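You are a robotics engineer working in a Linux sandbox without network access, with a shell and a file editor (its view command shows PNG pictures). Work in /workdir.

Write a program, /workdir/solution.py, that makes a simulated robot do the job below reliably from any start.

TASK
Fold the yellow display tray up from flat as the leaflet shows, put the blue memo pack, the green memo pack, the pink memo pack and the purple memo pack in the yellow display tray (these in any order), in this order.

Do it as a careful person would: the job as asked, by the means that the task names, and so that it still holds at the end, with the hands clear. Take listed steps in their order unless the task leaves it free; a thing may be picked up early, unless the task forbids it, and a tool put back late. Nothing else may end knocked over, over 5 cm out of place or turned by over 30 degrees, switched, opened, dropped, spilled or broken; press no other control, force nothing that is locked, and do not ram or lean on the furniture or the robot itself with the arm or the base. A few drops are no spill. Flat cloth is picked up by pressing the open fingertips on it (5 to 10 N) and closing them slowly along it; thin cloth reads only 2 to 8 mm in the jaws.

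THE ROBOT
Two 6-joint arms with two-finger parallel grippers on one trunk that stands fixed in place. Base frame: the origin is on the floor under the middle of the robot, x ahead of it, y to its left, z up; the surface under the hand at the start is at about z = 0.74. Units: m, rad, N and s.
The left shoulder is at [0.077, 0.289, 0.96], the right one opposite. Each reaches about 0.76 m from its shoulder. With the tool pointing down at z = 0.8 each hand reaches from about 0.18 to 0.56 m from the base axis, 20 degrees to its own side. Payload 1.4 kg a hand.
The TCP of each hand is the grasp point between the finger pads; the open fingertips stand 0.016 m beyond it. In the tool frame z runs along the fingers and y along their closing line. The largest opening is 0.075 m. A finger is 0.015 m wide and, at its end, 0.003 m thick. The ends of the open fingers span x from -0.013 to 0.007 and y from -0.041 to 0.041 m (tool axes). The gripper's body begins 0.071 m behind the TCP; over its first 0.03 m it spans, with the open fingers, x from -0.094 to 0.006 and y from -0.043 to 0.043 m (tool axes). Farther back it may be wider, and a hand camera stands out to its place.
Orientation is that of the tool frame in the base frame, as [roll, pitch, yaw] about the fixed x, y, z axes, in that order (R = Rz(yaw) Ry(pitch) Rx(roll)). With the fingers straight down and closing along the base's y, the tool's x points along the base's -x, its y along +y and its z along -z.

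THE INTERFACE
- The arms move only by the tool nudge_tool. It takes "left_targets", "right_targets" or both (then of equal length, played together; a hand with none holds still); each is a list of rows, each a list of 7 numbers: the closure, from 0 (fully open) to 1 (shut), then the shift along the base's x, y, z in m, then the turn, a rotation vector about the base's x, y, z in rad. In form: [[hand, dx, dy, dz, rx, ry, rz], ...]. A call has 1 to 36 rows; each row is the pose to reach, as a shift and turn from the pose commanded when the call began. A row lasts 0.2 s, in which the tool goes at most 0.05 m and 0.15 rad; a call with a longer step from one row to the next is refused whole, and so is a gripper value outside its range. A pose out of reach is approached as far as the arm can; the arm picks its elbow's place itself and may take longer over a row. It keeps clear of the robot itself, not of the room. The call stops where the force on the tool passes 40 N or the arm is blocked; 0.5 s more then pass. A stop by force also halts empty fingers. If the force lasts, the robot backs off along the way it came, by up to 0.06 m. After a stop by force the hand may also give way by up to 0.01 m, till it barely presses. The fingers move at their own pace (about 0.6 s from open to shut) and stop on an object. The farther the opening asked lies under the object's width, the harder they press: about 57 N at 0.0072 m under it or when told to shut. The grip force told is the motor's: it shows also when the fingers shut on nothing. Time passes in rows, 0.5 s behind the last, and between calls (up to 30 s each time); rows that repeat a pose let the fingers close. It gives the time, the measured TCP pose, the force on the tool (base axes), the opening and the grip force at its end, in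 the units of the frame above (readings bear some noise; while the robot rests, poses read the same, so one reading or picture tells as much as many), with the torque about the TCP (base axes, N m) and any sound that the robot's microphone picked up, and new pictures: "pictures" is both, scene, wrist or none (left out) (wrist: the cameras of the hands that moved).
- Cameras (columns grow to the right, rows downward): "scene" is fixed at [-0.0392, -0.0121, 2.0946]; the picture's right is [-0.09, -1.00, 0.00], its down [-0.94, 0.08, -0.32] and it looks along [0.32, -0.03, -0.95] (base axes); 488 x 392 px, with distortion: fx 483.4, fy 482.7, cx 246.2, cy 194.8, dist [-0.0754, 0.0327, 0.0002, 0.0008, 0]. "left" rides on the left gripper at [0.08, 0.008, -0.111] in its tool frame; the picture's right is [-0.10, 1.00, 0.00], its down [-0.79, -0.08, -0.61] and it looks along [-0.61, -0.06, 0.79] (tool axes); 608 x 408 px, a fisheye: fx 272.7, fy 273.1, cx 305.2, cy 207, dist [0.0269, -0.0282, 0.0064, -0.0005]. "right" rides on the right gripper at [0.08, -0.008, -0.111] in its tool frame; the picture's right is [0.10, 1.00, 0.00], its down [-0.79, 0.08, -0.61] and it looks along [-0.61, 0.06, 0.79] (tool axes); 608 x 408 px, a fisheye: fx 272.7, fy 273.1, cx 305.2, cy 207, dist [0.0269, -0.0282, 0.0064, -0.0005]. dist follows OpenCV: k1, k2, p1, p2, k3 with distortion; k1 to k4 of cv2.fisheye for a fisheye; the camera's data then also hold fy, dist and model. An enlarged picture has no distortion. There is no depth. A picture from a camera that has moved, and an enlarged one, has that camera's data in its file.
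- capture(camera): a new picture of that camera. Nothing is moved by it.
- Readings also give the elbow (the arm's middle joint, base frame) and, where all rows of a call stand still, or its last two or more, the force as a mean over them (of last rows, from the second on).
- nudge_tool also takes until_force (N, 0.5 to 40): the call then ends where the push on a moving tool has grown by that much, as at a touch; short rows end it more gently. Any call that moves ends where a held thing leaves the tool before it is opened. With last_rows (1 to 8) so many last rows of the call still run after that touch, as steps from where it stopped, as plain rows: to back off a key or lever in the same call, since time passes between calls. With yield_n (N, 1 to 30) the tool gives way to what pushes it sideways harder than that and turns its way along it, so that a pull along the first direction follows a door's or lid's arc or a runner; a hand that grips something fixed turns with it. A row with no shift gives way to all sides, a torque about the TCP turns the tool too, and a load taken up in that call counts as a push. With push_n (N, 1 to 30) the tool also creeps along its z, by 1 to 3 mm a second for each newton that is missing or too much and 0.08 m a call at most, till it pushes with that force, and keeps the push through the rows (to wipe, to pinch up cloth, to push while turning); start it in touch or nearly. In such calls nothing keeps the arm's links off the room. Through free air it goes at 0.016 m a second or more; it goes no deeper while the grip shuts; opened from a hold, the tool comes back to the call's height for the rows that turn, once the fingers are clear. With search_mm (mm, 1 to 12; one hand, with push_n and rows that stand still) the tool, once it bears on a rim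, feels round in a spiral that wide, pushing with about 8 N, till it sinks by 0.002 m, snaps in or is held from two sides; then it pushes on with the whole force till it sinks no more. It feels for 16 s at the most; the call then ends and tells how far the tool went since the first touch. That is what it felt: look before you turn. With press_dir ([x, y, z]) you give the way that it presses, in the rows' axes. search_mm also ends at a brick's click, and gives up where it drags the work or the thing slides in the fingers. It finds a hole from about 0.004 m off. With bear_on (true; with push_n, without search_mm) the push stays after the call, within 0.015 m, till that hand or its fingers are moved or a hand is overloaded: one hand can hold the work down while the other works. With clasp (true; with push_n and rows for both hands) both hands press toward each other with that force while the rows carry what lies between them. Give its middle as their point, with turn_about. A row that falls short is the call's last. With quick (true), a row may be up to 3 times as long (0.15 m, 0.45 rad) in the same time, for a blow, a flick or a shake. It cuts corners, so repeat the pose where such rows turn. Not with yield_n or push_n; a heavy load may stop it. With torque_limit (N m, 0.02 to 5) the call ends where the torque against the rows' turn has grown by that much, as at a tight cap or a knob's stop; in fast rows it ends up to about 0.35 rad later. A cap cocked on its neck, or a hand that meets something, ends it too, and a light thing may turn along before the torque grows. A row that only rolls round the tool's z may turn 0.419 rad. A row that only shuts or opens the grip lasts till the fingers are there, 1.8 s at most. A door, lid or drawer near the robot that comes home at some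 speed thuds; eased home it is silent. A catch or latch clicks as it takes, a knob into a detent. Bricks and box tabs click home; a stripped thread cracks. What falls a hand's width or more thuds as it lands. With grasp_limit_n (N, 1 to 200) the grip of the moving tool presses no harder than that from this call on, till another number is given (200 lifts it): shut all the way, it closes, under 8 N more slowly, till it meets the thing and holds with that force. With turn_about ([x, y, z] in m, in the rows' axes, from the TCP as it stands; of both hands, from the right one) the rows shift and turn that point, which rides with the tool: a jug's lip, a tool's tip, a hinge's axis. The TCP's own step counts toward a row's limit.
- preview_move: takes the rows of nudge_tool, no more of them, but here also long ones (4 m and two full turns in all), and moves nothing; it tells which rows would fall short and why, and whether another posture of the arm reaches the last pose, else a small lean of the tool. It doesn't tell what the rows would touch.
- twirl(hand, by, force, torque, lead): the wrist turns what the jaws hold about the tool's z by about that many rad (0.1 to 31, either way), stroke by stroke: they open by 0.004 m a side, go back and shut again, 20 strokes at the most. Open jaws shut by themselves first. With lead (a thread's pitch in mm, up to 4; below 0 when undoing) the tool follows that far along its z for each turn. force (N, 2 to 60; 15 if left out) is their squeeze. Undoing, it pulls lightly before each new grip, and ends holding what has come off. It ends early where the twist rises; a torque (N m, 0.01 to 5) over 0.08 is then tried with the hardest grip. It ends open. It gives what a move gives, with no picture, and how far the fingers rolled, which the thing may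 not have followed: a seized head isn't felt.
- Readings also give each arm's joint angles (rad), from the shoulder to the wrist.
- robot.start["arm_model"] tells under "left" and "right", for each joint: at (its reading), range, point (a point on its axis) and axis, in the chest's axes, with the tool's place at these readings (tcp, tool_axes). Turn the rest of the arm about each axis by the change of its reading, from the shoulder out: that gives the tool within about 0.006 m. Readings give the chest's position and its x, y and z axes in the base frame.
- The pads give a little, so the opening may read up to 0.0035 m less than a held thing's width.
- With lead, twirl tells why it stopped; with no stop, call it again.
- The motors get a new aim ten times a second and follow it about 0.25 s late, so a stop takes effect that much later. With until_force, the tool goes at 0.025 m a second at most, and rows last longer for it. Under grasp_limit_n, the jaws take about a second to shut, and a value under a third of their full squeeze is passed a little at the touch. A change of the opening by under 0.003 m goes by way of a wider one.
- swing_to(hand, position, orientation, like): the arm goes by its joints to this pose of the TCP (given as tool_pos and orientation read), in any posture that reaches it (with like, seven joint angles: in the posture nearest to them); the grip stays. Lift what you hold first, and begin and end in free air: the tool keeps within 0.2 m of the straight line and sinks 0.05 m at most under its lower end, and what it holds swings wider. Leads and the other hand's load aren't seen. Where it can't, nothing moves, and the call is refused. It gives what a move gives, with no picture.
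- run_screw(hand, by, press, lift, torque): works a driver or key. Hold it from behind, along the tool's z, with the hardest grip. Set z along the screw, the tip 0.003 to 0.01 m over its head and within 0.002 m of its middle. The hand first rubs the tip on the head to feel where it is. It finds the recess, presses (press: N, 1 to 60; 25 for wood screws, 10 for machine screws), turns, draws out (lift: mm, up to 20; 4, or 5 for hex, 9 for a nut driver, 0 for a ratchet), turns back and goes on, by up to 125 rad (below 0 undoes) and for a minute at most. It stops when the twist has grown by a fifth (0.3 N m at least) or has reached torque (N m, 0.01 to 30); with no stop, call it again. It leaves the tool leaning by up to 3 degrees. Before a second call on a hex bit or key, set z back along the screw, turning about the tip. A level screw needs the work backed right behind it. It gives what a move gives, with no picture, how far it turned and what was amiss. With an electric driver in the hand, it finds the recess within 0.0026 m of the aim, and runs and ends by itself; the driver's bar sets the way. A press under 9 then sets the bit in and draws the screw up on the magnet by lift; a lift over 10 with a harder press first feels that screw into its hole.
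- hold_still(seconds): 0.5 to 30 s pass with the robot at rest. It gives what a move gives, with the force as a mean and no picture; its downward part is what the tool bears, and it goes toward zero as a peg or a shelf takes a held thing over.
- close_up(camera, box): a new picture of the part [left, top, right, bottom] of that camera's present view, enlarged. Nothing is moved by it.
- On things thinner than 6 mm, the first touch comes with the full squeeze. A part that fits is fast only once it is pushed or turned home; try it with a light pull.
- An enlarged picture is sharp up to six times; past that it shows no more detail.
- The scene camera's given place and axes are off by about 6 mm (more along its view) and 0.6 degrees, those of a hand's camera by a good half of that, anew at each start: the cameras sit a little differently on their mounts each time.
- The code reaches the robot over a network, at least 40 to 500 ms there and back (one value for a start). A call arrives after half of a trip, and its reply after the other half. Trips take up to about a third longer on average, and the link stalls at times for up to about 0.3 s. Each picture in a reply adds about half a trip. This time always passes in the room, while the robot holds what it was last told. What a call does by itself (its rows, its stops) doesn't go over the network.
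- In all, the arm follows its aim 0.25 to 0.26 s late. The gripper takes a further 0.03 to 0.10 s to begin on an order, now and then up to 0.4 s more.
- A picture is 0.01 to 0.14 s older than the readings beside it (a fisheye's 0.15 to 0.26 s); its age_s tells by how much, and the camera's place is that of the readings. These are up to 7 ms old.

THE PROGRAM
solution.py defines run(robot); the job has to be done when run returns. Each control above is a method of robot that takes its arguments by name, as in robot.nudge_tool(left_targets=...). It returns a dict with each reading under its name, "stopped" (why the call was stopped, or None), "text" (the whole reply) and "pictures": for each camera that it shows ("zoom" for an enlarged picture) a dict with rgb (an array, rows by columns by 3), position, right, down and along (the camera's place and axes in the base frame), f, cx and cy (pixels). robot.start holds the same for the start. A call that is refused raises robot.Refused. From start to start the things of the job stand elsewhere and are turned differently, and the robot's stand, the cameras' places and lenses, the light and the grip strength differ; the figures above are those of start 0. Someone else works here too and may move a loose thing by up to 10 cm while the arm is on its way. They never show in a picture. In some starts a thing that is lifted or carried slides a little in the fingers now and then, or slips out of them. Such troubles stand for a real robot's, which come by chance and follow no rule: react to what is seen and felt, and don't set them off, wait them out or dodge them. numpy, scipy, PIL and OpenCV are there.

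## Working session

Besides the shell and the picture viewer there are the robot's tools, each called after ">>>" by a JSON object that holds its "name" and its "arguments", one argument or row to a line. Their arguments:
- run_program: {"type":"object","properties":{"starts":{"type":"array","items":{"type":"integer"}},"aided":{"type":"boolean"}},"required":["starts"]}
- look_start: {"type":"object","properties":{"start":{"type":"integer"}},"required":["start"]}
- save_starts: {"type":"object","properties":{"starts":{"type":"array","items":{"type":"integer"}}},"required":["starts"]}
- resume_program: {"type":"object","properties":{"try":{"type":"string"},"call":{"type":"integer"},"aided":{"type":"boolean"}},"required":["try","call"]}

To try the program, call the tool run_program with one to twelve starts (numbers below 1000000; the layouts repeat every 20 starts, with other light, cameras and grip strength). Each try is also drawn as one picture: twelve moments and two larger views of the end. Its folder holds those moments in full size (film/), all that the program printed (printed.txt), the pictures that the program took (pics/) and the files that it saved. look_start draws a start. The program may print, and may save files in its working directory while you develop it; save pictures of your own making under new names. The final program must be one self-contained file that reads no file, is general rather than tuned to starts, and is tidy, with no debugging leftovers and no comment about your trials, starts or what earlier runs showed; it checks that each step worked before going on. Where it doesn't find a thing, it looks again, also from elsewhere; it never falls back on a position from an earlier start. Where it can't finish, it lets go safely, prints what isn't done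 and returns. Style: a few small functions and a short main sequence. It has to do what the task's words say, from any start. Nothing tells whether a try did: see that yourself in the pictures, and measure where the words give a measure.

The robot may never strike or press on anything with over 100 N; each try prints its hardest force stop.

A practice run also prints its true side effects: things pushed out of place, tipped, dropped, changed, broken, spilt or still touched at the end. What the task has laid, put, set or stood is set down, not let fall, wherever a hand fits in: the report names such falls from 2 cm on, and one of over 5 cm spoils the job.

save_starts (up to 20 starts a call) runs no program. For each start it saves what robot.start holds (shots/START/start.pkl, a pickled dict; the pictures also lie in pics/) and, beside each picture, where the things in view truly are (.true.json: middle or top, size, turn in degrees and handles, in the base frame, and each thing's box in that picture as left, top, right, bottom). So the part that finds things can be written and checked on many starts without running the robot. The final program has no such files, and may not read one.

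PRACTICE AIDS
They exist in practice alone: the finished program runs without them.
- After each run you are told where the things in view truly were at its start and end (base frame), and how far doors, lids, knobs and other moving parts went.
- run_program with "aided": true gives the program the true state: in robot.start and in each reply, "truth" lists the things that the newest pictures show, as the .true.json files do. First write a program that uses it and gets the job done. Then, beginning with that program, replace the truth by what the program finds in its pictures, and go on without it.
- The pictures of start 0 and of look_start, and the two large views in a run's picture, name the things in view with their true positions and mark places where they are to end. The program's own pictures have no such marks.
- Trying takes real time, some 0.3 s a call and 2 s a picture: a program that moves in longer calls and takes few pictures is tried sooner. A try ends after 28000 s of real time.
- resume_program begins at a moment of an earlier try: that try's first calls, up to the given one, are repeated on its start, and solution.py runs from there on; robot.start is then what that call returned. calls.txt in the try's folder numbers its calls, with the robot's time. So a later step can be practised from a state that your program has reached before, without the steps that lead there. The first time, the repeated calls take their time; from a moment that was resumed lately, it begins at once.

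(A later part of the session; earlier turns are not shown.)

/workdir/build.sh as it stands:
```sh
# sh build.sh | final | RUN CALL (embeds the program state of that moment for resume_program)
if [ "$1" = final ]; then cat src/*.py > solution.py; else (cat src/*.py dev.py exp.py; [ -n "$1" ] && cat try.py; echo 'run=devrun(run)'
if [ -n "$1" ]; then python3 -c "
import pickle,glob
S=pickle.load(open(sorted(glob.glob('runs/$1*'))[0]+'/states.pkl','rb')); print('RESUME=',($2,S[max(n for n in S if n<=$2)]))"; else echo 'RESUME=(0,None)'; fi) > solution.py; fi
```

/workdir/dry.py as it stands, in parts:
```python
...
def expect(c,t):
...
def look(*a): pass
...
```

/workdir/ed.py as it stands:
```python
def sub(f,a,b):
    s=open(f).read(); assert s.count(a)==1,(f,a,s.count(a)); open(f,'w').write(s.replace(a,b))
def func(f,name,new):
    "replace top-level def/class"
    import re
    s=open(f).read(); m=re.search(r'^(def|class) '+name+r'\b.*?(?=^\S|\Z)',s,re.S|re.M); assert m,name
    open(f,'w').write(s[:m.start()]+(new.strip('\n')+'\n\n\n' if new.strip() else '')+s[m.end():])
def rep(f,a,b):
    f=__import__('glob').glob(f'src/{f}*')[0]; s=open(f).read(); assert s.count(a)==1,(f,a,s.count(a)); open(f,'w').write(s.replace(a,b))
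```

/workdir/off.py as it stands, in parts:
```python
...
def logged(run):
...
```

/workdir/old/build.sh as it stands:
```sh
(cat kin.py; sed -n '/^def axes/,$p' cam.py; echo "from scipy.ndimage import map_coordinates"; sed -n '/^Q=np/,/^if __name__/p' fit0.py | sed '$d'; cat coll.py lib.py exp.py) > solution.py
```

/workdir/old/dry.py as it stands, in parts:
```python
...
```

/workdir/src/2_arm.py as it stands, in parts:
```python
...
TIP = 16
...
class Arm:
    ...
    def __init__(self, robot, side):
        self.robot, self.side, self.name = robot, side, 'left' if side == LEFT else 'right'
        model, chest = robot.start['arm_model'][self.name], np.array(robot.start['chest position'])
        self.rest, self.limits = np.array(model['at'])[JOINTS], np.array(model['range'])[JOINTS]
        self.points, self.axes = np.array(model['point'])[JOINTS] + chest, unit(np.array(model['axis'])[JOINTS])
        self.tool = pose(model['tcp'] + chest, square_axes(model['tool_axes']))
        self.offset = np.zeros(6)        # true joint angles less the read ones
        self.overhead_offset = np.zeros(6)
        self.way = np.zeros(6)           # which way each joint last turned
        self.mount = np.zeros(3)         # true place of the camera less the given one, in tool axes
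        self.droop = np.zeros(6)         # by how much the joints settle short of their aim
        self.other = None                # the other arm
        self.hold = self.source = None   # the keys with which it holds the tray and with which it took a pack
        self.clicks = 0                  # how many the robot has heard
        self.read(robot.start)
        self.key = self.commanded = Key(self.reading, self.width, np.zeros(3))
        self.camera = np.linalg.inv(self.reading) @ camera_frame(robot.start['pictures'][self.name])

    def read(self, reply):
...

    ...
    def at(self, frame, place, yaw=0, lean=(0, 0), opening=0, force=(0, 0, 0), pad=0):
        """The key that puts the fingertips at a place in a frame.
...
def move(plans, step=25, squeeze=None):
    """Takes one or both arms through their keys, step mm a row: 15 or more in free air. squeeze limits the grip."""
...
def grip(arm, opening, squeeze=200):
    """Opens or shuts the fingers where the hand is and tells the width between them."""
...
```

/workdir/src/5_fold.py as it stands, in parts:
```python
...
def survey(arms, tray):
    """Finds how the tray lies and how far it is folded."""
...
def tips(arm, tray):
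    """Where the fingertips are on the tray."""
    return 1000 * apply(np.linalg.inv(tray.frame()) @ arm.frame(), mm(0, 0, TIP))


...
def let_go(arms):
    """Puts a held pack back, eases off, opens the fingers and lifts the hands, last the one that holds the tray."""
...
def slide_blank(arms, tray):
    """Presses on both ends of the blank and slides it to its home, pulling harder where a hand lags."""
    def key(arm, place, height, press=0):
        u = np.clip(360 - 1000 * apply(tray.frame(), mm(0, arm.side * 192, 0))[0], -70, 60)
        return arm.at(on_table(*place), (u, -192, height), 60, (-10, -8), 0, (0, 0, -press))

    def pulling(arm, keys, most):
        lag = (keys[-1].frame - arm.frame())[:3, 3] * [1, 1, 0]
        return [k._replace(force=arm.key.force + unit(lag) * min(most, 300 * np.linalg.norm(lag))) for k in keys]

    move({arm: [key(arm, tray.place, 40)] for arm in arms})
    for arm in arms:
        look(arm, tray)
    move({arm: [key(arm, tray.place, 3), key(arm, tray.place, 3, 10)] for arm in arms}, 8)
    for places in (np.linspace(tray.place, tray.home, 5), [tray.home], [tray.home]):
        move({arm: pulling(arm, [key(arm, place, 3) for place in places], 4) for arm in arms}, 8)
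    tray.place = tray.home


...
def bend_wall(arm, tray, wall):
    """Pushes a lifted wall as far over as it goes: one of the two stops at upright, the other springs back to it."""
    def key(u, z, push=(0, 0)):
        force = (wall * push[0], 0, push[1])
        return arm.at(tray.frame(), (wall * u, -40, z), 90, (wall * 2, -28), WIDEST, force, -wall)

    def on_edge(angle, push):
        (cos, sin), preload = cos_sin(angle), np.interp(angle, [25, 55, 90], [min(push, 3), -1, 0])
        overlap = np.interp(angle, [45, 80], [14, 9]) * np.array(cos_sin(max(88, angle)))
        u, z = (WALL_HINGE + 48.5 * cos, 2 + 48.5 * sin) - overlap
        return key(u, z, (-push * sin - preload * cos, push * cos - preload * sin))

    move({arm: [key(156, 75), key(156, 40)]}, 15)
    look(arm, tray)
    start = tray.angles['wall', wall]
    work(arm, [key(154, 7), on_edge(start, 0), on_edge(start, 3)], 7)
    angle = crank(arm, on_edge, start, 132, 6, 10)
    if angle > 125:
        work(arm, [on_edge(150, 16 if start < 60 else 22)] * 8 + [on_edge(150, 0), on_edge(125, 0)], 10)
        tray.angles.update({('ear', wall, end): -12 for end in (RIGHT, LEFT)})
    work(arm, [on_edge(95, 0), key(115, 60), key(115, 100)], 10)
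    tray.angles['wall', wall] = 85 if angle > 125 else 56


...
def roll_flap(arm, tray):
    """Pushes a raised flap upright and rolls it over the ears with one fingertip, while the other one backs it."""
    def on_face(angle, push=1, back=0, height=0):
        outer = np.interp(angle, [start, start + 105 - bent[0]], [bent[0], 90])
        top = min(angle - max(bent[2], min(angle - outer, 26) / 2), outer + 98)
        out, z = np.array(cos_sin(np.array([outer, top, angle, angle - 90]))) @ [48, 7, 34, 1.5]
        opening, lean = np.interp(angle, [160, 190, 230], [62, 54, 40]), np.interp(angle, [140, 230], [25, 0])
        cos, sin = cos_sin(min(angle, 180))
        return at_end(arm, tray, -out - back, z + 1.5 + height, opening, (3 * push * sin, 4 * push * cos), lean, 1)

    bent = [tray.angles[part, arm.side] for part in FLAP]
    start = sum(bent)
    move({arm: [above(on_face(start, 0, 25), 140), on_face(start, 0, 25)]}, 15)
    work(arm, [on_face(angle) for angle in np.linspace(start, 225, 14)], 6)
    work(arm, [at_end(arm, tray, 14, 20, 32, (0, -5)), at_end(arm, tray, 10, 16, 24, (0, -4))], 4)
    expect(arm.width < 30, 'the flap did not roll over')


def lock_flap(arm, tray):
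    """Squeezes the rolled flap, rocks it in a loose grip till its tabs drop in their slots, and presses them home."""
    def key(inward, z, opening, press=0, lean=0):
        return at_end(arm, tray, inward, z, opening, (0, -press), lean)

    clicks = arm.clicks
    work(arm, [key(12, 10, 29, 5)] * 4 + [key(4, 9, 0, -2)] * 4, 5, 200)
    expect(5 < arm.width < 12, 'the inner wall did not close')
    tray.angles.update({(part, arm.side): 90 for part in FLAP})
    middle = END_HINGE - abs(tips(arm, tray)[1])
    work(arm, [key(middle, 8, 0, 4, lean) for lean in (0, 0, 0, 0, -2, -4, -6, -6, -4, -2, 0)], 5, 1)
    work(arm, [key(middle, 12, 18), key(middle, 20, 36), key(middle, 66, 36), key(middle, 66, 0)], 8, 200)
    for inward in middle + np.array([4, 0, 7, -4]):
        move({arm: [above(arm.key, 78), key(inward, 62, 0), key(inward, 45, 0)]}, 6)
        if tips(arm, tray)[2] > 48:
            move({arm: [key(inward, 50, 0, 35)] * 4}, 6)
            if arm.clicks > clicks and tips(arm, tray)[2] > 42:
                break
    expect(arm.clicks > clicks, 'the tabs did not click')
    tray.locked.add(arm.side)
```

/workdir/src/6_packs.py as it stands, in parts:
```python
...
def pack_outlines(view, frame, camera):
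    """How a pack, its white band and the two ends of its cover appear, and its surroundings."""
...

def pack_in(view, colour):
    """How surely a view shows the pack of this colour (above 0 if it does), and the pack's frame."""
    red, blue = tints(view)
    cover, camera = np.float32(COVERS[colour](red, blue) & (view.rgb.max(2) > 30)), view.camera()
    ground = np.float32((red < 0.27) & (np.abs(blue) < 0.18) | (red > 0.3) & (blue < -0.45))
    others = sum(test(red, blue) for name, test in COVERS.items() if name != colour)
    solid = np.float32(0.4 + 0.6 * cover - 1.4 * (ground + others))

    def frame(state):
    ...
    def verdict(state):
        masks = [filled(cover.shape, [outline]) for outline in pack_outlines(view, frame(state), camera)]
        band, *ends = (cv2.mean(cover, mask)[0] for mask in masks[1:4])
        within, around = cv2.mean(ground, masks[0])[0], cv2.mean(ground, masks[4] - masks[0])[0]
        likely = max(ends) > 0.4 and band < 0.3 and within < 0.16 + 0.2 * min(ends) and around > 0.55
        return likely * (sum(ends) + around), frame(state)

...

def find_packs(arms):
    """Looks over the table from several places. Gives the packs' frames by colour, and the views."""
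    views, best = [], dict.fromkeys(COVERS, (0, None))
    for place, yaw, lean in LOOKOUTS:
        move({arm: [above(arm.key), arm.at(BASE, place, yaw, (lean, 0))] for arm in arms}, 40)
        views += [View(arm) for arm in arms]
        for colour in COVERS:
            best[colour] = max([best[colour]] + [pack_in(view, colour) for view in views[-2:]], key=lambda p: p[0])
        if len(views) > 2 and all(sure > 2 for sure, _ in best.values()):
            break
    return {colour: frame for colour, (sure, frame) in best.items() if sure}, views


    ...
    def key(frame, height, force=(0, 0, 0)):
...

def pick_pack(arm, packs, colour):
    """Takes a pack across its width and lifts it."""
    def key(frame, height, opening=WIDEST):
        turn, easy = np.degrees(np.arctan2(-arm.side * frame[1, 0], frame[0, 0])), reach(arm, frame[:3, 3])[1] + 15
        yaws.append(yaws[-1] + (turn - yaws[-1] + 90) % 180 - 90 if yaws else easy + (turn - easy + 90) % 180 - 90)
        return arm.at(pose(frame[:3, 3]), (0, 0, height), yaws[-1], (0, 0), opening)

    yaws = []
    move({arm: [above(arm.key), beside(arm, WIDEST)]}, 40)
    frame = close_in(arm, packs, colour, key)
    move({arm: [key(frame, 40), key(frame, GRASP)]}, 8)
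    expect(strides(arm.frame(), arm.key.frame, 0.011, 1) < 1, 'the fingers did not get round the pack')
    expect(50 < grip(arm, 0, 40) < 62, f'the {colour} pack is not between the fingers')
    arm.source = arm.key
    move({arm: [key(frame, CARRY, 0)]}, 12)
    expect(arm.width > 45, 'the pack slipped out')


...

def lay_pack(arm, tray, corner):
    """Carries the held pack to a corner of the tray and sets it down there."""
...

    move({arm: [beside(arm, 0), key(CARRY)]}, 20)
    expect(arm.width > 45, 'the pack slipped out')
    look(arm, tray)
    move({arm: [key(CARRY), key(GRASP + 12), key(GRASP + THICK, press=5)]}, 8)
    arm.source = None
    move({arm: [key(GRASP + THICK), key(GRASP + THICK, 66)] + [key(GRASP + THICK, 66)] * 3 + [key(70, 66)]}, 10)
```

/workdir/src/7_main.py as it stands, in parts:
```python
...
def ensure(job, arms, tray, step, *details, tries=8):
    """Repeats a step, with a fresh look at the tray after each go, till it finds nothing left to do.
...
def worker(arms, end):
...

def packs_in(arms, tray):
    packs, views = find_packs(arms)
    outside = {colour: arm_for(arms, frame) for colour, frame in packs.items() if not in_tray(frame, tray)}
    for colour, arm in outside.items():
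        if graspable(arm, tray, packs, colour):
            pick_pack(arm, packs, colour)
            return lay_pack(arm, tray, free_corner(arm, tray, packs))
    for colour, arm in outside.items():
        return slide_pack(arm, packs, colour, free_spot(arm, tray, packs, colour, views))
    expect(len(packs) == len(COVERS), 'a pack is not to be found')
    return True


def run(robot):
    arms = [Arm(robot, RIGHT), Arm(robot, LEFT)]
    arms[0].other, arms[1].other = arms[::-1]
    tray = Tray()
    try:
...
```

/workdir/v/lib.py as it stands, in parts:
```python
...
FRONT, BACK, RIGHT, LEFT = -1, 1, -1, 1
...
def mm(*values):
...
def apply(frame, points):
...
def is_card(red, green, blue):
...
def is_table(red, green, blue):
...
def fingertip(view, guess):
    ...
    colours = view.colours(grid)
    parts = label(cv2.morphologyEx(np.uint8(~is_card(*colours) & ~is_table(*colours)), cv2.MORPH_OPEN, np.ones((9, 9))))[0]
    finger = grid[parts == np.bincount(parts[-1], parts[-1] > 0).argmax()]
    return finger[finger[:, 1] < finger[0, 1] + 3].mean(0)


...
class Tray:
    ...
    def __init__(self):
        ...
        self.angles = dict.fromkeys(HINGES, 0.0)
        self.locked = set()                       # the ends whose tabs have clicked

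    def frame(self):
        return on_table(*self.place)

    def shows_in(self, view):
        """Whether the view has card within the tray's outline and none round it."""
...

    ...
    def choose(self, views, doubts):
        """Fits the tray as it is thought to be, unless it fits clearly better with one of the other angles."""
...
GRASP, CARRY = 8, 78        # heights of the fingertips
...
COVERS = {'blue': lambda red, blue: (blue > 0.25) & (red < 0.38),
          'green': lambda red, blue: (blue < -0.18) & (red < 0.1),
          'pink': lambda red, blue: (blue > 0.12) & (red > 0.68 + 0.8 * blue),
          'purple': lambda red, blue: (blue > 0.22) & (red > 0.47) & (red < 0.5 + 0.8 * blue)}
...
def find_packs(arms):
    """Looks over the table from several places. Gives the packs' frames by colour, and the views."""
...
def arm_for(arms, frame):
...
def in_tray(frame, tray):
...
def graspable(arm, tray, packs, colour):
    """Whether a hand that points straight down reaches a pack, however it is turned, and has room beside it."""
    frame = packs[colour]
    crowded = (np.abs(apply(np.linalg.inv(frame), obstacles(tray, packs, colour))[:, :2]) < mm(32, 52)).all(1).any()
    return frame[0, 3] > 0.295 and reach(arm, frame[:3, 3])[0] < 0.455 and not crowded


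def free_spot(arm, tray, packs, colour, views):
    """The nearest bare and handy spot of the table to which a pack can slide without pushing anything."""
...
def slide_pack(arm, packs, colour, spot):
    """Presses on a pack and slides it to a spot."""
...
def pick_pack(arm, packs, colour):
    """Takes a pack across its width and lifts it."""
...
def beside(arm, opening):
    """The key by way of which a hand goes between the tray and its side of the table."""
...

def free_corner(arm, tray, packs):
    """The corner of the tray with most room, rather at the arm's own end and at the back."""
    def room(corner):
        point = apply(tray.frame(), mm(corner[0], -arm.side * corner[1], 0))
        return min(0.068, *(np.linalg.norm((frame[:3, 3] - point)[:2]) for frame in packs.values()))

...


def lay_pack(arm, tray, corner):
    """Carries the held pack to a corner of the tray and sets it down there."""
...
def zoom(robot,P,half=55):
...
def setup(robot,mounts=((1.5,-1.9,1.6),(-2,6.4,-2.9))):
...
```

View /workdir/v/a.png

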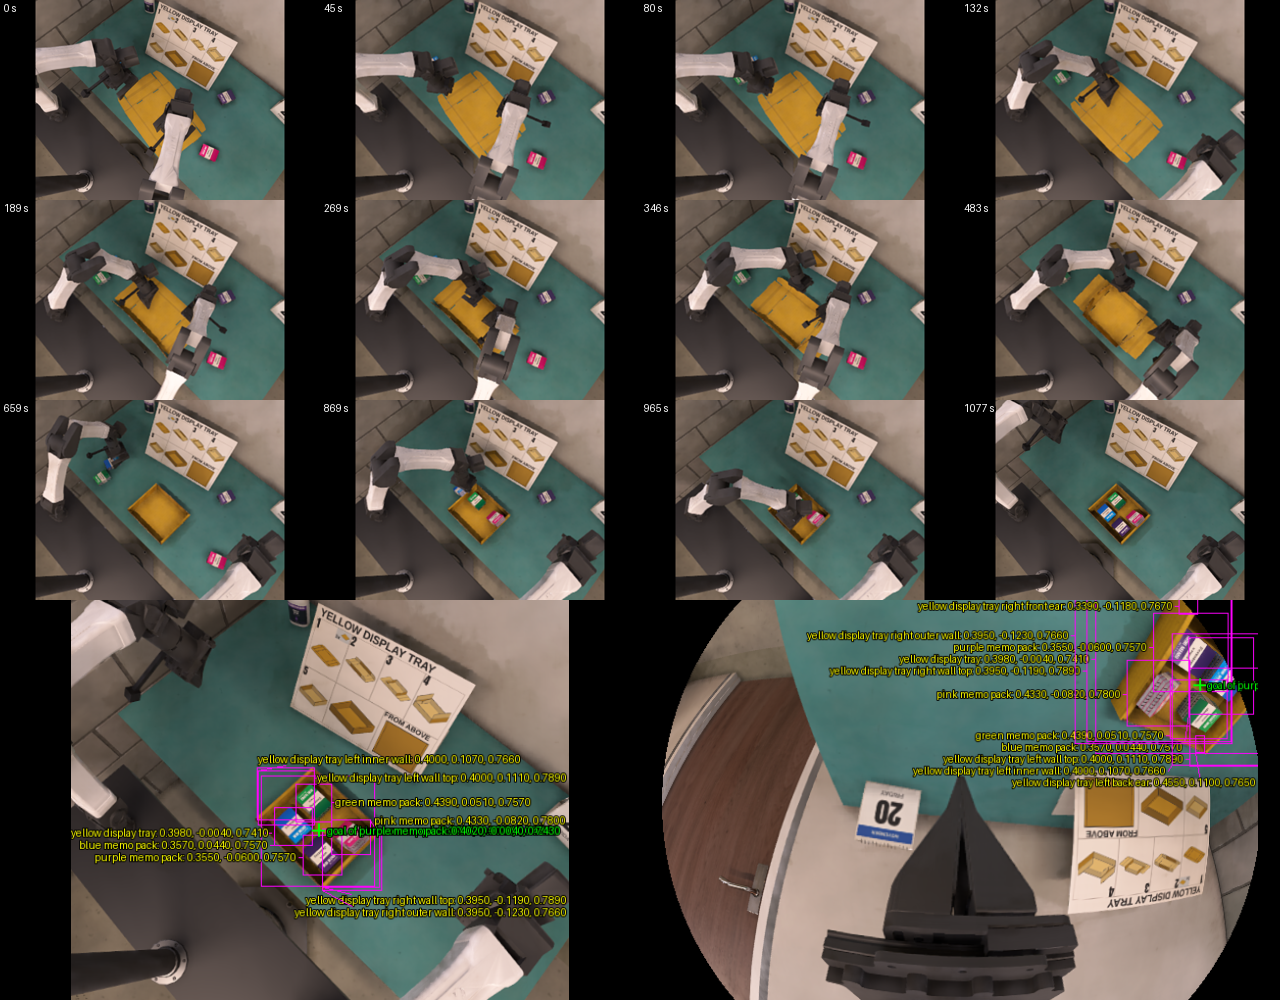

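```bash
cd /workdir && cat > e.py <<'E'
from ed import *
func('src/7_main.py','packs_in','''
def packs_in(arms, tray):
    """Lays a pack in the tray, also one that has slipped into it, or slides one to where it can be taken."""
    packs, views = find_packs(arms)
    outside = [colour for colour, frame in packs.items() if not in_tray(frame, tray)]
    for colour, frame in packs.items():
        arm = arm_for(arms, frame)
        if (colour in outside or colour not in tray.laid) and graspable(arm, tray, packs, colour):
            pick_pack(arm, packs, colour)
            lay_pack(arm, tray, free_corner(arm, tray, packs, colour))
            return tray.laid.add(colour)
    for colour in outside:
        arm = arm_for(arms, packs[colour])
        return slide_pack(arm, packs, colour, free_spot(arm, tray, packs, colour, views))
    expect(len(packs) == len(COVERS), 'a pack is not to be found')
    return True
''')
rep('6','def free_corner(arm, tray, packs):\n    """The corner of the tray with most room,','def free_corner(arm, tray, packs, colour):\n    """The corner of the tray with most room for a pack,')
rep('6','''min(0.068, *(np.linalg.norm((frame[:3, 3] - point)[:2]) for frame in packs.values()))''','''min([0.068] + [np.linalg.norm(packs[name][:2, 3] - point[:2]) for name in packs if name != colour])''')
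rep('6','mm(32, 52)','mm(25, 52)')
rep('3','''# the ends whose tabs have clicked
''','''# the ends whose tabs have clicked
        self.laid = set()                         # the colours of the packs that have been set down in it
''')
E
PYTHONPATH=. python3 e.py; grep -n 'close_up\|overhead' runs/063_start22/log.txt | head -4 | cut -c1-40; grep -n close_up runs/063_start22/calls.txt | cut -c1-100; cat > try.py <<'E'
def run(robot):
    L,R,tray=setup(robot); arms=[R,L]
    let_go(arms); survey(arms,tray)
    for side,u,v,yaw in((LEFT,-30,-104,55),(RIGHT,30,-98,70),(LEFT,40,-148,50)):
        packs,views=find_packs(arms); arm=worker(arms,side)
        c=next(c for c,f in packs.items() if abs(f[1,3])>.25 and arm_for(arms,f) is arm and graspable(arm,tray,packs,c))
        pick_pack(arm,packs,c); arm.source=None
        move({arm:[beside(arm,0),arm.at(tray.frame(),(u,v,CARRY),yaw)]},20); grip(arm,75)
        let_go(arms); survey(arms,tray)
    zoom(robot,np.array([.36,0,.74]),90)
    try: ensure('x',arms,tray,packs_in,tries=10)
    finally: zoom(robot,np.array([.36,0,.74]),90)
E
sh build.sh 060_start22 255
```

```text
3:261 overhead:561 R[78 -172 164] e[0 1 
22:282 overhead:561 R[78 -162 164] e[-0 
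41:303 overhead:561 R[78 -160 168] e[-0 
63:327 overhead:561 R[79 -158 165] e[0 -
306:306 727.1 s close_up
```

>>> {"name": "resume_program", "arguments": {
  "try": "060_start22",
  "call": 255,
  "aided": true
}}

```text
start 22: the program ran to its end; ended at 1173 s after 281 calls; force stops 0; side effects: blue memo pack was let fall 3 cm into its place; green memo pack was let fall 4 cm into its place; pink memo pack was let fall 3 cm into its place; picture: runs/064_start22/film.png
truly, at the start (base frame, m): yellow display tray middle [0.411, -0.002, 0.741], turned -99.0 degrees; blue memo pack middle [0.431, 0.383, 0.754], turned 82.0 degrees; yellow display tray inside top [0.415, -0.003, 0.743], turned -99.0 degrees; green memo pack middle [0.429, 0.301, 0.754], turned -98.0 degrees; pink memo pack middle [0.424, -0.312, 0.754], turned -162.0 degrees; purple memo pack middle [0.709, -0.197, 0.754], turned -114.0 degrees; yellow display tray right front ear middle [0.265, -0.14, 0.741], turned to 0.0 degrees (shut 90.0, open 0.0); yellow display tray right outer wall middle [0.388, -0.142, 0.741], turned to 0.0 degrees (shut 90.0, open 0.0); yellow display tray right wall top middle [0.383, -0.169, 0.741], turned to 0.0 degrees (shut 90.0, open 0.0); yellow display tray right inner wall middle [0.379, -0.196, 0.741], turned to 0.0 degrees (shut 90.0, open 0.0); yellow display tray left front ear middle [0.317, 0.176, 0.741], turned to 0.0 degrees (shut 90.0, open 0.0); yellow display tray front wall middle [0.289, 0.018, 0.741], turned to 0.0 degrees (shut 90.0, open 0.0); yellow display tray left outer wall middle [0.434, 0.139, 0.741], turned to 0.0 degrees (shut 90.0, open 0.0); yellow display tray left wall top middle [0.438, 0.166, 0.741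], turned to 0.0 degrees (shut 90.0, open 0.0); yellow display tray left inner wall middle [0.443, 0.192, 0.741], turned to 0.0 degrees (shut 90.0, open 0.0); yellow display tray right back ear middle [0.505, -0.179, 0.741], turned to 0.0 degrees (shut 90.0, open 0.0)
truly, at the end (base frame, m): yellow display tray middle [0.398, -0.002, 0.741], turned -91.0 degrees; blue memo pack middle [0.371, 0.092, 0.79], turned 22.0 degrees; yellow display tray inside top [0.402, -0.002, 0.743], turned -91.0 degrees; green memo pack middle [0.44, 0.154, 0.78], turned -145.0 degrees; pink memo pack middle [0.434, -0.087, 0.782], turned -1.0 degrees; purple memo pack middle [0.709, -0.197, 0.754], turned -114.0 degrees; yellow display tray left wall top middle [0.4, 0.113, 0.789], turned to 92.3 degrees (shut 90.0, open 0.0); yellow display tray left outer wall middle [0.4, 0.117, 0.766], turned to 89.4 degrees (shut 90.0, open 0.0); yellow display tray left inner wall middle [0.4, 0.11, 0.766], turned to 86.8 degrees (shut 90.0, open 0.0); yellow display tray left front ear middle [0.345, 0.114, 0.767], turned to 89.7 degrees (shut 90.0, open 0.0); yellow display tray left back ear middle [0.455, 0.112, 0.765], turned to 89.7 degrees (shut 90.0, open 0.0); yellow display tray front wall middle [0.297, 0.0, 0.766], turned to 86.1 degrees (shut 90.0, open 0.0); yellow display tray back wall middle [0.497, -0.004, 0.766], turned to 89.2 degrees (shut 90.0, open 0.0); yellow display tray right wall top middle [0.396, -0.117, 0.789], turned to 90.8 degrees (shut 90.0, open 0.0); yellow display tray right inner wall middle [0.396, -0.113, 0.766], turned to 88.3 degrees (shut 90.0, open 0.0); yellow display tray right front ear middle [0.34, -0.116, 0.767], turned to 89.7 degrees (shut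 90.0, open 0.0)
truly, parts that move: yellow display tray right front ear turns from 90 (shut) to 0 (open) degrees: 0 at the start, 0 to 89.7 on the way, 89.7 at the end; yellow display tray right outer wall turns from 90 (shut) to 0 (open) degrees: 0 at the start, 0 to 89.4 on the way, 89.4 at the end; yellow display tray right wall top turns from 90 (shut) to 0 (open) degrees: 0 at the start, 0 to 90.8 on the way, 90.8 at the end; yellow display tray right inner wall turns from 90 (shut) to 0 (open) degrees: 0 at the start, 0 to 88.3 on the way, 88.3 at the end; yellow display tray left front ear turns from 90 (shut) to 0 (open) degrees: 0 at the start, 0 to 89.7 on the way, 89.7 at the end; yellow display tray front wall turns from 90 (shut) to 0 (open) degrees: 0 at the start, 0 to 86.1 on the way, 86.1 at the end; yellow display tray left outer wall turns from 90 (shut) to 0 (open) degrees: 0 at the start, 0 to 89.4 on the way, 89.4 at the end; yellow display tray left wall top turns from 90 (shut) to 0 (open) degrees: 0 at the start, 0 to 92.4 on the way, 92.3 at the end
EXC
```

```bash
cd /workdir && D=$(ls -d runs/* | tail -1); grep '   pack\|##\|!!\|Error' $D/log.txt | cut -c1-170 | tail -n +10| head -50; python3 -c "
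from PIL import Image; import numpy as np,glob
Image.fromarray(np.hstack([np.array(Image.open(n)) for n in sorted(glob.glob('$D/pics/*zoom*.png'))])).save('v/a.png')"
```

```text
   packs 10 bl[389 115 7]103 T[371 92 36]112 gr[445 152 18]135 T[440 154 26]125 pi[418 -79 7]96 T[434 -87 28]89 pu[709 -206 -7]153 T[709 -197 0]156
   pack 363 0 0
## TROUBLE packs_in Trouble('the pink pack is not where it was')
   packs 10 bl[381 115 5]106 T[371 92 36]112 gr[442 152 18]135 T[440 154 26]125 pi[413 -93 3]94 T[434 -87 28]89 pu[706 -201 -19]153 T[709 -197 0]156
   pack 385 0 0
## TROUBLE packs_in Trouble('the blue pack is not where it was')
   packs 10 bl[385 114 12]106 T[371 92 36]112 gr[431 159 16]134 T[440 154 26]125 pi[413 -85 5]90 T[434 -87 28]89 pu[709 -202 -13]152 T[709 -197 0]156
   pack 408 0 0
## TROUBLE packs_in Trouble('the pink pack is not where it was')
   packs 10 bl[376 108 12]101 T[371 92 36]112 gr[444 151 13]135 T[440 154 26]125 pi[419 -87 4]104 T[434 -87 28]89 pu[696 -209 -12]156 T[709 -197 0]156
   pack 430 0 0
## TROUBLE packs_in Trouble('the blue pack is not where it was')
   packs 10 bl[384 114 5]107 T[371 92 36]112 gr[437 155 27]135 T[440 154 26]125 pi[418 -85 5]95 T[434 -87 28]89 pu[714 -203 -13]150 T[709 -197 0]156
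   pack 452 0 0
## TROUBLE packs_in Trouble('the blue pack is not where it was')
   packs 10 bl[384 110 11]105 T[371 92 36]112 gr[438 153 22]135 T[440 154 26]125 pi[418 -85 8]94 T[434 -87 28]89 pu[703 -203 -11]153 T[709 -197 0]156
   pack 474 0 0
## TROUBLE packs_in Trouble('the blue pack is not where it was')
   packs 10 bl[387 123 0]101 T[371 92 36]112 gr[440 153 18]135 T[440 154 26]125 pi[420 -90 2]101 T[434 -87 28]89 pu[715 -197 -15]153 T[709 -197 0]156
   pack 496 0 0
## TROUBLE packs_in Trouble('the blue pack is not where it was')
   packs 4 bl[385 118 0]113 T[371 92 36]112 gr[437 155 11]135 T[440 154 26]125 pi[418 -85 9]96 T[434 -87 28]89 pu[706 -205 -12]152 T[709 -197 0]156
   pack 509 0 0
## TROUBLE packs_in Trouble('the blue pack is not where it was')
   packs 4 bl[383 107 12]105 T[371 92 36]112 gr[439 150 4]132 T[440 154 26]125 pi[417 -87 6]94 T[434 -87 28]89 pu[712 -201 -15]152 T[709 -197 0]156
   pack 522 0 0
## TROUBLE packs_in Trouble('the blue pack is not where it was')
   packs 4 bl[387 118 0]109 T[371 92 36]112 gr[436 156 12]135 T[440 154 26]125 pi[420 -90 2]101 T[434 -87 28]89 pu[715 -199 -18]151 T[709 -197 0]156
   pack 535 0 0
## TROUBLE packs_in Trouble('the blue pack is not where it was')
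```

View /workdir/v/a.png

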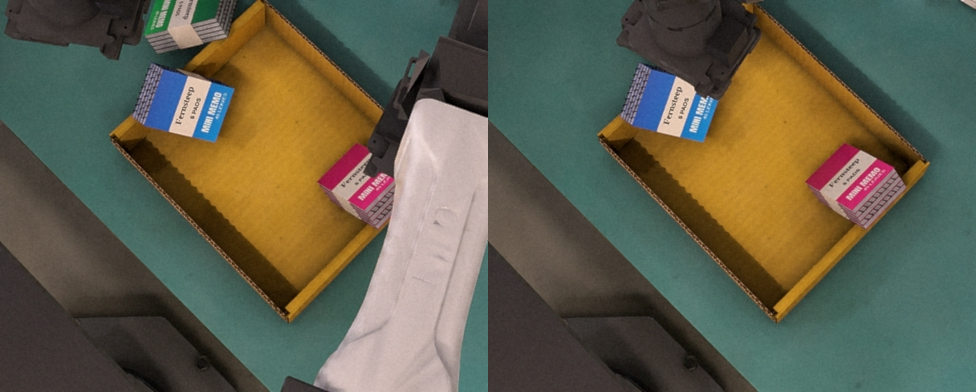

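```bash
cd /workdir && cat > t1.py <<'E'
RESUME=(0,None)
exec(open('off.py').read())
from PIL import Image
s=open('src/6_packs.py').read(); s=s[s.index('def pack_in'):s.index('def find_packs')].replace("        likely =","        print(np.round([band,*ends,within,around],2)*100,state*[1e3,1e3,57.3,1e3,57.3,57.3][:len(state)]); [cv2.polylines(IM,[o.round().astype(np.int32)],1,(255,255,255)) for o in pack_outlines(view,frame(state),camera)[:4]]\n        likely ="); exec(s)
V=logged('064_start22'); ims=[]
for n,c in((363,'pink'),(385,'blue')):
    IM=np.uint8(V[n].rgb).copy(); V[n].arm.offset=V[n].w['offset']; q,F=pack_in(V[n],c); print(n,q,q and apply(F,mm(0,0,13.5))*1e3-[0,0,754]); ims.append(IM[:280,100:500])
Image.fromarray(np.hstack(ims)).save('v/a.png')
E
OMP_NUM_THREADS=1 timeout 300 python3 t1.py
```

```text
[32. 23. 41.  6. 77.] [411.6 -83.6  10.5 -30. ]
[33. 41. 23.  6. 77.] [411.5 -83.3 189.8 -30. ]
363 0 0
[ 5. 19.  0. 11. 67.] [361.1  70.1 335.  -25. ]
[ 6. 19.  0. 10. 67.] [360.1  71.9 338.7 -30. ]
385 0 0
```

View /workdir/v/a.png

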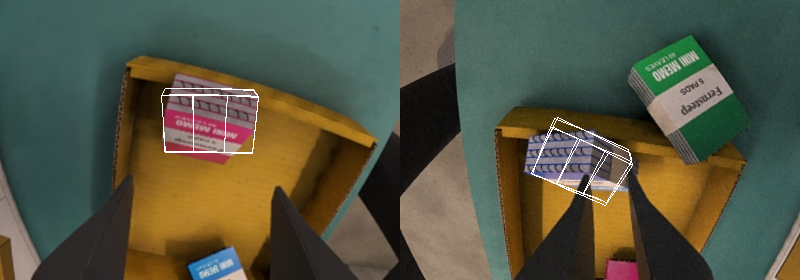

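```bash
cd /workdir && cat > e.py <<'E'
from ed import *
func('src/7_main.py','packs_in','''
def packs_in(arms, tray):
    """Lays a pack in the tray, also one that has slipped into it, or brings one to where it can be taken."""
    packs, views = find_packs(arms)
    hands = {colour: arm_for(arms, frame) for colour, frame in packs.items()}
    outside = [colour for colour, frame in packs.items() if not in_tray(frame, tray)]
    for colour, arm in hands.items():
        if colour not in tray.laid and in_tray(packs[colour], tray, 35):
            tray.laid[colour] = False
            return push_in(arm, tray, packs[colour])
    for colour in sorted(packs, key=outside.count):
        if (colour in outside or not tray.laid[colour]) and graspable(hands[colour], tray, packs, colour):
            pick_pack(hands[colour], packs, colour)
            return lay_pack(hands[colour], tray, packs, colour)
    for colour in outside:
        return slide_pack(hands[colour], packs, colour, free_spot(hands[colour], tray, packs, colour, views))
    expect(len(packs) == len(COVERS), 'a pack is not to be found')
    return True
''')
rep('6','def lay_pack(arm, tray, corner):','def lay_pack(arm, tray, packs, colour):')
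rep('6','''    move({arm: [beside(arm, 0), key(CARRY)]}, 20)''','''    corner = free_corner(arm, tray, packs, colour)
    move({arm: [beside(arm, 0), key(CARRY)]}, 20)''')
rep('6','''    arm.source = None
''','''    arm.source, tray.laid[colour] = None, True
''')
func('src/6_packs.py','in_tray','''
def in_tray(frame, tray, margin=0):
    return (np.abs(tray.local(frame[:3, 3])[:2]) < np.array([85, 95]) + margin).all()
''')
rep('6','def pick_pack(','''def push_in(arm, tray, frame):
    """Sweeps over an end wall, so that a pack that leans on it from inside comes to lie flat."""
    u = np.clip(tray.local(frame[:3, 3])[0], -50, 50)
    keys = [arm.at(tray.frame(), (u, v, z), 90, (0, -20), 30) for v, z in ((-165, 120), (-165, 55), (-70, 55))]
    move({arm: keys[:1]})
    look(arm, tray)
    move({arm: keys}, 8)


def pick_pack(''')
rep('3','''set()                         # the colours of the packs that have been set down in it''','''{}                            # for each pack in it, whether it was set down there''')
rep('3','''    def shows_in(''','''    def local(self, point):
        """Where a point of the base frame is on the tray."""
        return 1000 * apply(np.linalg.inv(self.frame()), point)

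    def shows_in(''')
rep('5','return 1000 * apply(np.linalg.inv(tray.frame()) @ arm.frame(), mm(0, 0, TIP))','return tray.local(apply(arm.frame(), mm(0, 0, TIP)))')
E
PYTHONPATH=. python3 e.py; grep -n close_up runs/064_start22/calls.txt | cut -c1-100; cat > try.py <<'E'
def run(robot):
    L,R,tray=setup(robot); arms=[R,L]; tray.laid={}
    let_go(arms); survey(arms,tray)
    try: ensure('x',arms,tray,packs_in,tries=12)
    finally: zoom(robot,np.array([.36,0,.74]),90)
E
sh build.sh 064_start22 345; sed -n 345,347p runs/064_start22/calls.txt
```

```text
345:345 799.4 s close_up
536:536 1172.8 s close_up
345 799.4 s close_up
346 805.1 s nudge_tool
347 805.2 s capture
```

>>> {"name": "resume_program", "arguments": {
  "try": "064_start22",
  "call": 345,
  "aided": true
}}

```text
start 22: the program ran to its end; ended at 1145 s after 162 calls; force stops 0; side effects: none; picture: runs/065_start22/film.png
truly, at the start (base frame, m): yellow display tray middle [0.411, -0.002, 0.741], turned -99.0 degrees; blue memo pack middle [0.431, 0.383, 0.754], turned 82.0 degrees; yellow display tray inside top [0.415, -0.003, 0.743], turned -99.0 degrees; green memo pack middle [0.429, 0.301, 0.754], turned -98.0 degrees; pink memo pack middle [0.424, -0.312, 0.754], turned -162.0 degrees; purple memo pack middle [0.709, -0.197, 0.754], turned -114.0 degrees; yellow display tray right front ear middle [0.265, -0.14, 0.741], turned to 0.0 degrees (shut 90.0, open 0.0); yellow display tray right outer wall middle [0.388, -0.142, 0.741], turned to 0.0 degrees (shut 90.0, open 0.0); yellow display tray right wall top middle [0.383, -0.169, 0.741], turned to 0.0 degrees (shut 90.0, open 0.0); yellow display tray right inner wall middle [0.379, -0.196, 0.741],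 turned to 0.0 degrees (shut 90.0, open 0.0); yellow display tray left front ear middle [0.317, 0.176, 0.741], turned to 0.0 degrees (shut 90.0, open 0.0); yellow display tray front wall middle [0.289, 0.018, 0.741], turned to 0.0 degrees (shut 90.0, open 0.0); yellow display tray left outer wall middle [0.434, 0.139, 0.741], turned to 0.0 degrees (shut 90.0, open 0.0); yellow display tray left wall top middle [0.438, 0.166, 0.741], turned to 0.0 degrees (shut 90.0, open 0.0); yellow display tray left inner wall middle [0.443, 0.192, 0.741], turned to 0.0 degrees (shut 90.0, open 0.0); yellow display tray right back ear middle [0.505, -0.179, 0.741], turned to 0.0 degrees (shut 90.0, open 0.0)
truly, at the end (base frame, m): yellow display tray middle [0.398, -0.002, 0.741], turned -91.0 degrees; blue memo pack middle [0.358, 0.052, 0.757], turned -1.0 degrees; yellow display tray inside top [0.402, -0.002, 0.743], turned -91.0 degrees; green memo pack middle [0.355, -0.048, 0.757], turned 179.0 degrees; pink memo pack middle [0.44, -0.03, 0.757], turned 14.0 degrees; purple memo pack middle [0.433, 0.044, 0.773], turned 5.0 degrees; yellow display tray right wall top middle [0.395, -0.117, 0.789], turned to 90.8 degrees (shut 90.0, open 0.0); yellow display tray left wall top middle [0.4, 0.113, 0.789], turned to 92.2 degrees (shut 90.0, open 0.0); yellow display tray right outer wall middle [0.395, -0.121, 0.766], turned to 89.4 degrees (shut 90.0, open 0.0); yellow display tray right back ear middle [0.45, -0.118, 0.765], turned to 89.7 degrees (shut 90.0, open 0.0); yellow display tray right inner wall middle [0.396, -0.113, 0.766], turned to 88.4 degrees (shut 90.0, open 0.0); yellow display tray left outer wall middle [0.4, 0.116, 0.766], turned to 89.4 degrees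 (shut 90.0, open 0.0); yellow display tray right front ear middle [0.34, -0.116, 0.767], turned to 89.7 degrees (shut 90.0, open 0.0); yellow display tray left inner wall middle [0.4, 0.109, 0.766], turned to 87.0 degrees (shut 90.0, open 0.0); yellow display tray left front ear middle [0.345, 0.114, 0.767], turned to 89.7 degrees (shut 90.0, open 0.0); yellow display tray left back ear middle [0.455, 0.112, 0.765], turned to 89.7 degrees (shut 90.0, open 0.0)
truly, parts that move: yellow display tray right front ear turns from 90 (shut) to 0 (open) degrees: 0 at the start, 0 to 89.7 on the way, 89.7 at the end; yellow display tray right outer wall turns from 90 (shut) to 0 (open) degrees: 0 at the start, 0 to 89.4 on the way, 89.4 at the end; yellow display tray right wall top turns from 90 (shut) to 0 (open) degrees: 0 at the start, 0 to 90.8 on the way, 90.8 at the end; yellow display tray right inner wall turns from 90 (shut) to 0 (open) degrees: 0 at the start, 0 to 88.4 on the way, 88.4 at the end; yellow display tray left front ear turns from 90 (shut) to 0 (open) degrees: 0 at the start, 0 to 89.7 on the way, 89.7 at the end; yellow display tray front wall turns from 90 (shut) to 0 (open) degrees: 0 at the start, 0 to 86.1 on the way, 86.1 at the end; yellow display tray left outer wall turns from 90 (shut) to 0 (open) degrees: 0 at the start, 0 to 89.4 on the way, 89.4 at the end; yellow display tray left wall top turns from 90 (shut) to 0 (open) degrees: 0 at the start, 0 to 92.4 on the way, 92.2 at the end
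```

```bash
cd /workdir && D=$(ls -d runs/* | tail -1); grep '   pack\|##\|!!\|Error\|push_in' $D/log.txt | sed 's/ pu\[.*//; s/ fw=.*//' | cut -c1-170 | head -44
```

```text
   packs 4 bl[382 114 5]111 T[371 92 36]112 gr[436 154 4]129 T[440 154 26]125 pi[412 -77 8]95 T[434 -87 28]89
360 push_in:962 L[-17 163 121] e[-1 -2 1] F[-4 1 -0] w30.0 T[398 -2 -1]
362 push_in:964 L[-22 75 55] e[-3 -1 0] F[-4 2 -0] w30.0 T[398 -2 -1]
## packs_in () went 362
   packs 4 bl[351 44 -13]138 T[369 48 3]142 gr[436 148 2]132 T[440 154 26]125 pi[408 -87 9]99 T[434 -86 28]89
374 push_in:962 R[27 -164 121] e[0 1 1] F[-4 -2 0] w29.8 T[398 -2 -1]
376 push_in:964 R[22 -75 53] e[-0 -3 -2] F[-5 -3 -0] w29.8 T[398 -2 -1]
## packs_in () went 376
   packs 4 bl[354 49 -8]141 T[369 48 3]142 gr[436 152 10]134 T[440 154 26]125 pi[442 -10 -9]101 T[440 -30 3]104
   pack 390 2.63 bl[364 42 0]141 T[369 48 3]142
   pack 392 2.67 bl[366 42 0]139 T[369 48 3]142
## packs_in () went 399
   packs 4 bl[357 50 -2]86 T[358 52 3]89 gr[439 151 5]132 T[440 154 26]125 pi[443 -16 -8]101 T[440 -30 3]104
   pack 412 2.5 gr[440 150 11]129 T[440 154 26]125
   pack 414 2.2 gr[441 150 14]131 T[440 154 26]125
## packs_in () went 415
   packs 4 bl[346 48 -16]87 T[358 52 3]89 gr[436 162 -15]141 T[441 166 0]142 pi[427 -30 -10]101 T[440 -30 3]104
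   pack 428 2.67 gr[441 158 -9]141 T[441 166 0]142
   pack 430 2.41 gr[440 157 -5]141 T[441 166 0]142
## packs_in () went 431
   packs 4 bl[357 46 0]84 T[358 52 3]89 gr[435 375 -14]139 T[429 371 0]143 pi[445 -14 -8]101 T[440 -30 3]104
   pack 445 2.68 gr[431 368 -11]141 T[429 371 0]143
   pack 447 2.67 gr[434 363 -8]139 T[429 371 0]143
## packs_in () went 454
   packs 4 bl[346 51 -16]86 T[358 52 3]89 gr[351 -46 -2]85 T[355 -48 3]89 pi[445 -19 -3]102 T[440 -30 3]104
   pack 467 2.67
   pack 469 2.62
## packs_in () went 471
   packs 4 bl[345 47 -16]87 T[358 52 3]89 gr[352 -44 -10]86 T[355 -48 3]89 pi[426 -37 -15]99 T[440 -30 3]104
   pack 485 2.66
   pack 487 2.64
## packs_in () went 494
   packs 4 bl[350 46 -15]84 T[358 52 3]89 gr[348 -46 -9]85 T[355 -48 3]89 pi[442 -17 -10]98 T[440 -30 3]104
## packs_in () done 506
```

```bash
cd /workdir && cat > e.py <<'E'
from ed import *
rep('6','(-70, 55)','(-86, 55)')
rep('5','''    clicks = arm.clicks
''','')
rep('5','if arm.clicks > clicks and','if arm.clicks and')
rep('5','expect(arm.clicks > clicks,','expect(arm.clicks,')
rep('5','''    start = sum(bent)
''','''    start, arm.clicks = sum(bent), 0
''')
rep('2','# how many the robot has heard','# how many the robot has heard since this hand began to roll a flap')
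rep('5','''"""Pushes a lifted wall as far over as it goes: one of the two stops at upright, the other springs back to it."""''','''"""Pushes a lifted wall as far over as it goes, since its crease springs back."""''')
rep('3','''    parts = label(cv2.morphologyEx(np.uint8(~is_card(*colours) & ~is_table(*colours)), cv2.MORPH_OPEN, np.ones((9, 9))))[0]
''','''    grey = np.uint8(~is_card(*colours) & ~is_table(*colours))
    parts = label(cv2.morphologyEx(grey, cv2.MORPH_OPEN, np.ones((9, 9))))[0]
''')
rep('5','def pulling(arm, keys, most):','def pulling(arm, keys):')
rep('5','min(most, 300','min(4, 300')
rep('5','for place in places], 4)','for place in places])')
E
PYTHONPATH=. python3 e.py; sh build.sh; OMP_NUM_THREADS=1 timeout 150 python3 dry.py 0.36 1 | tail -3
```

```text
dry ok 
```

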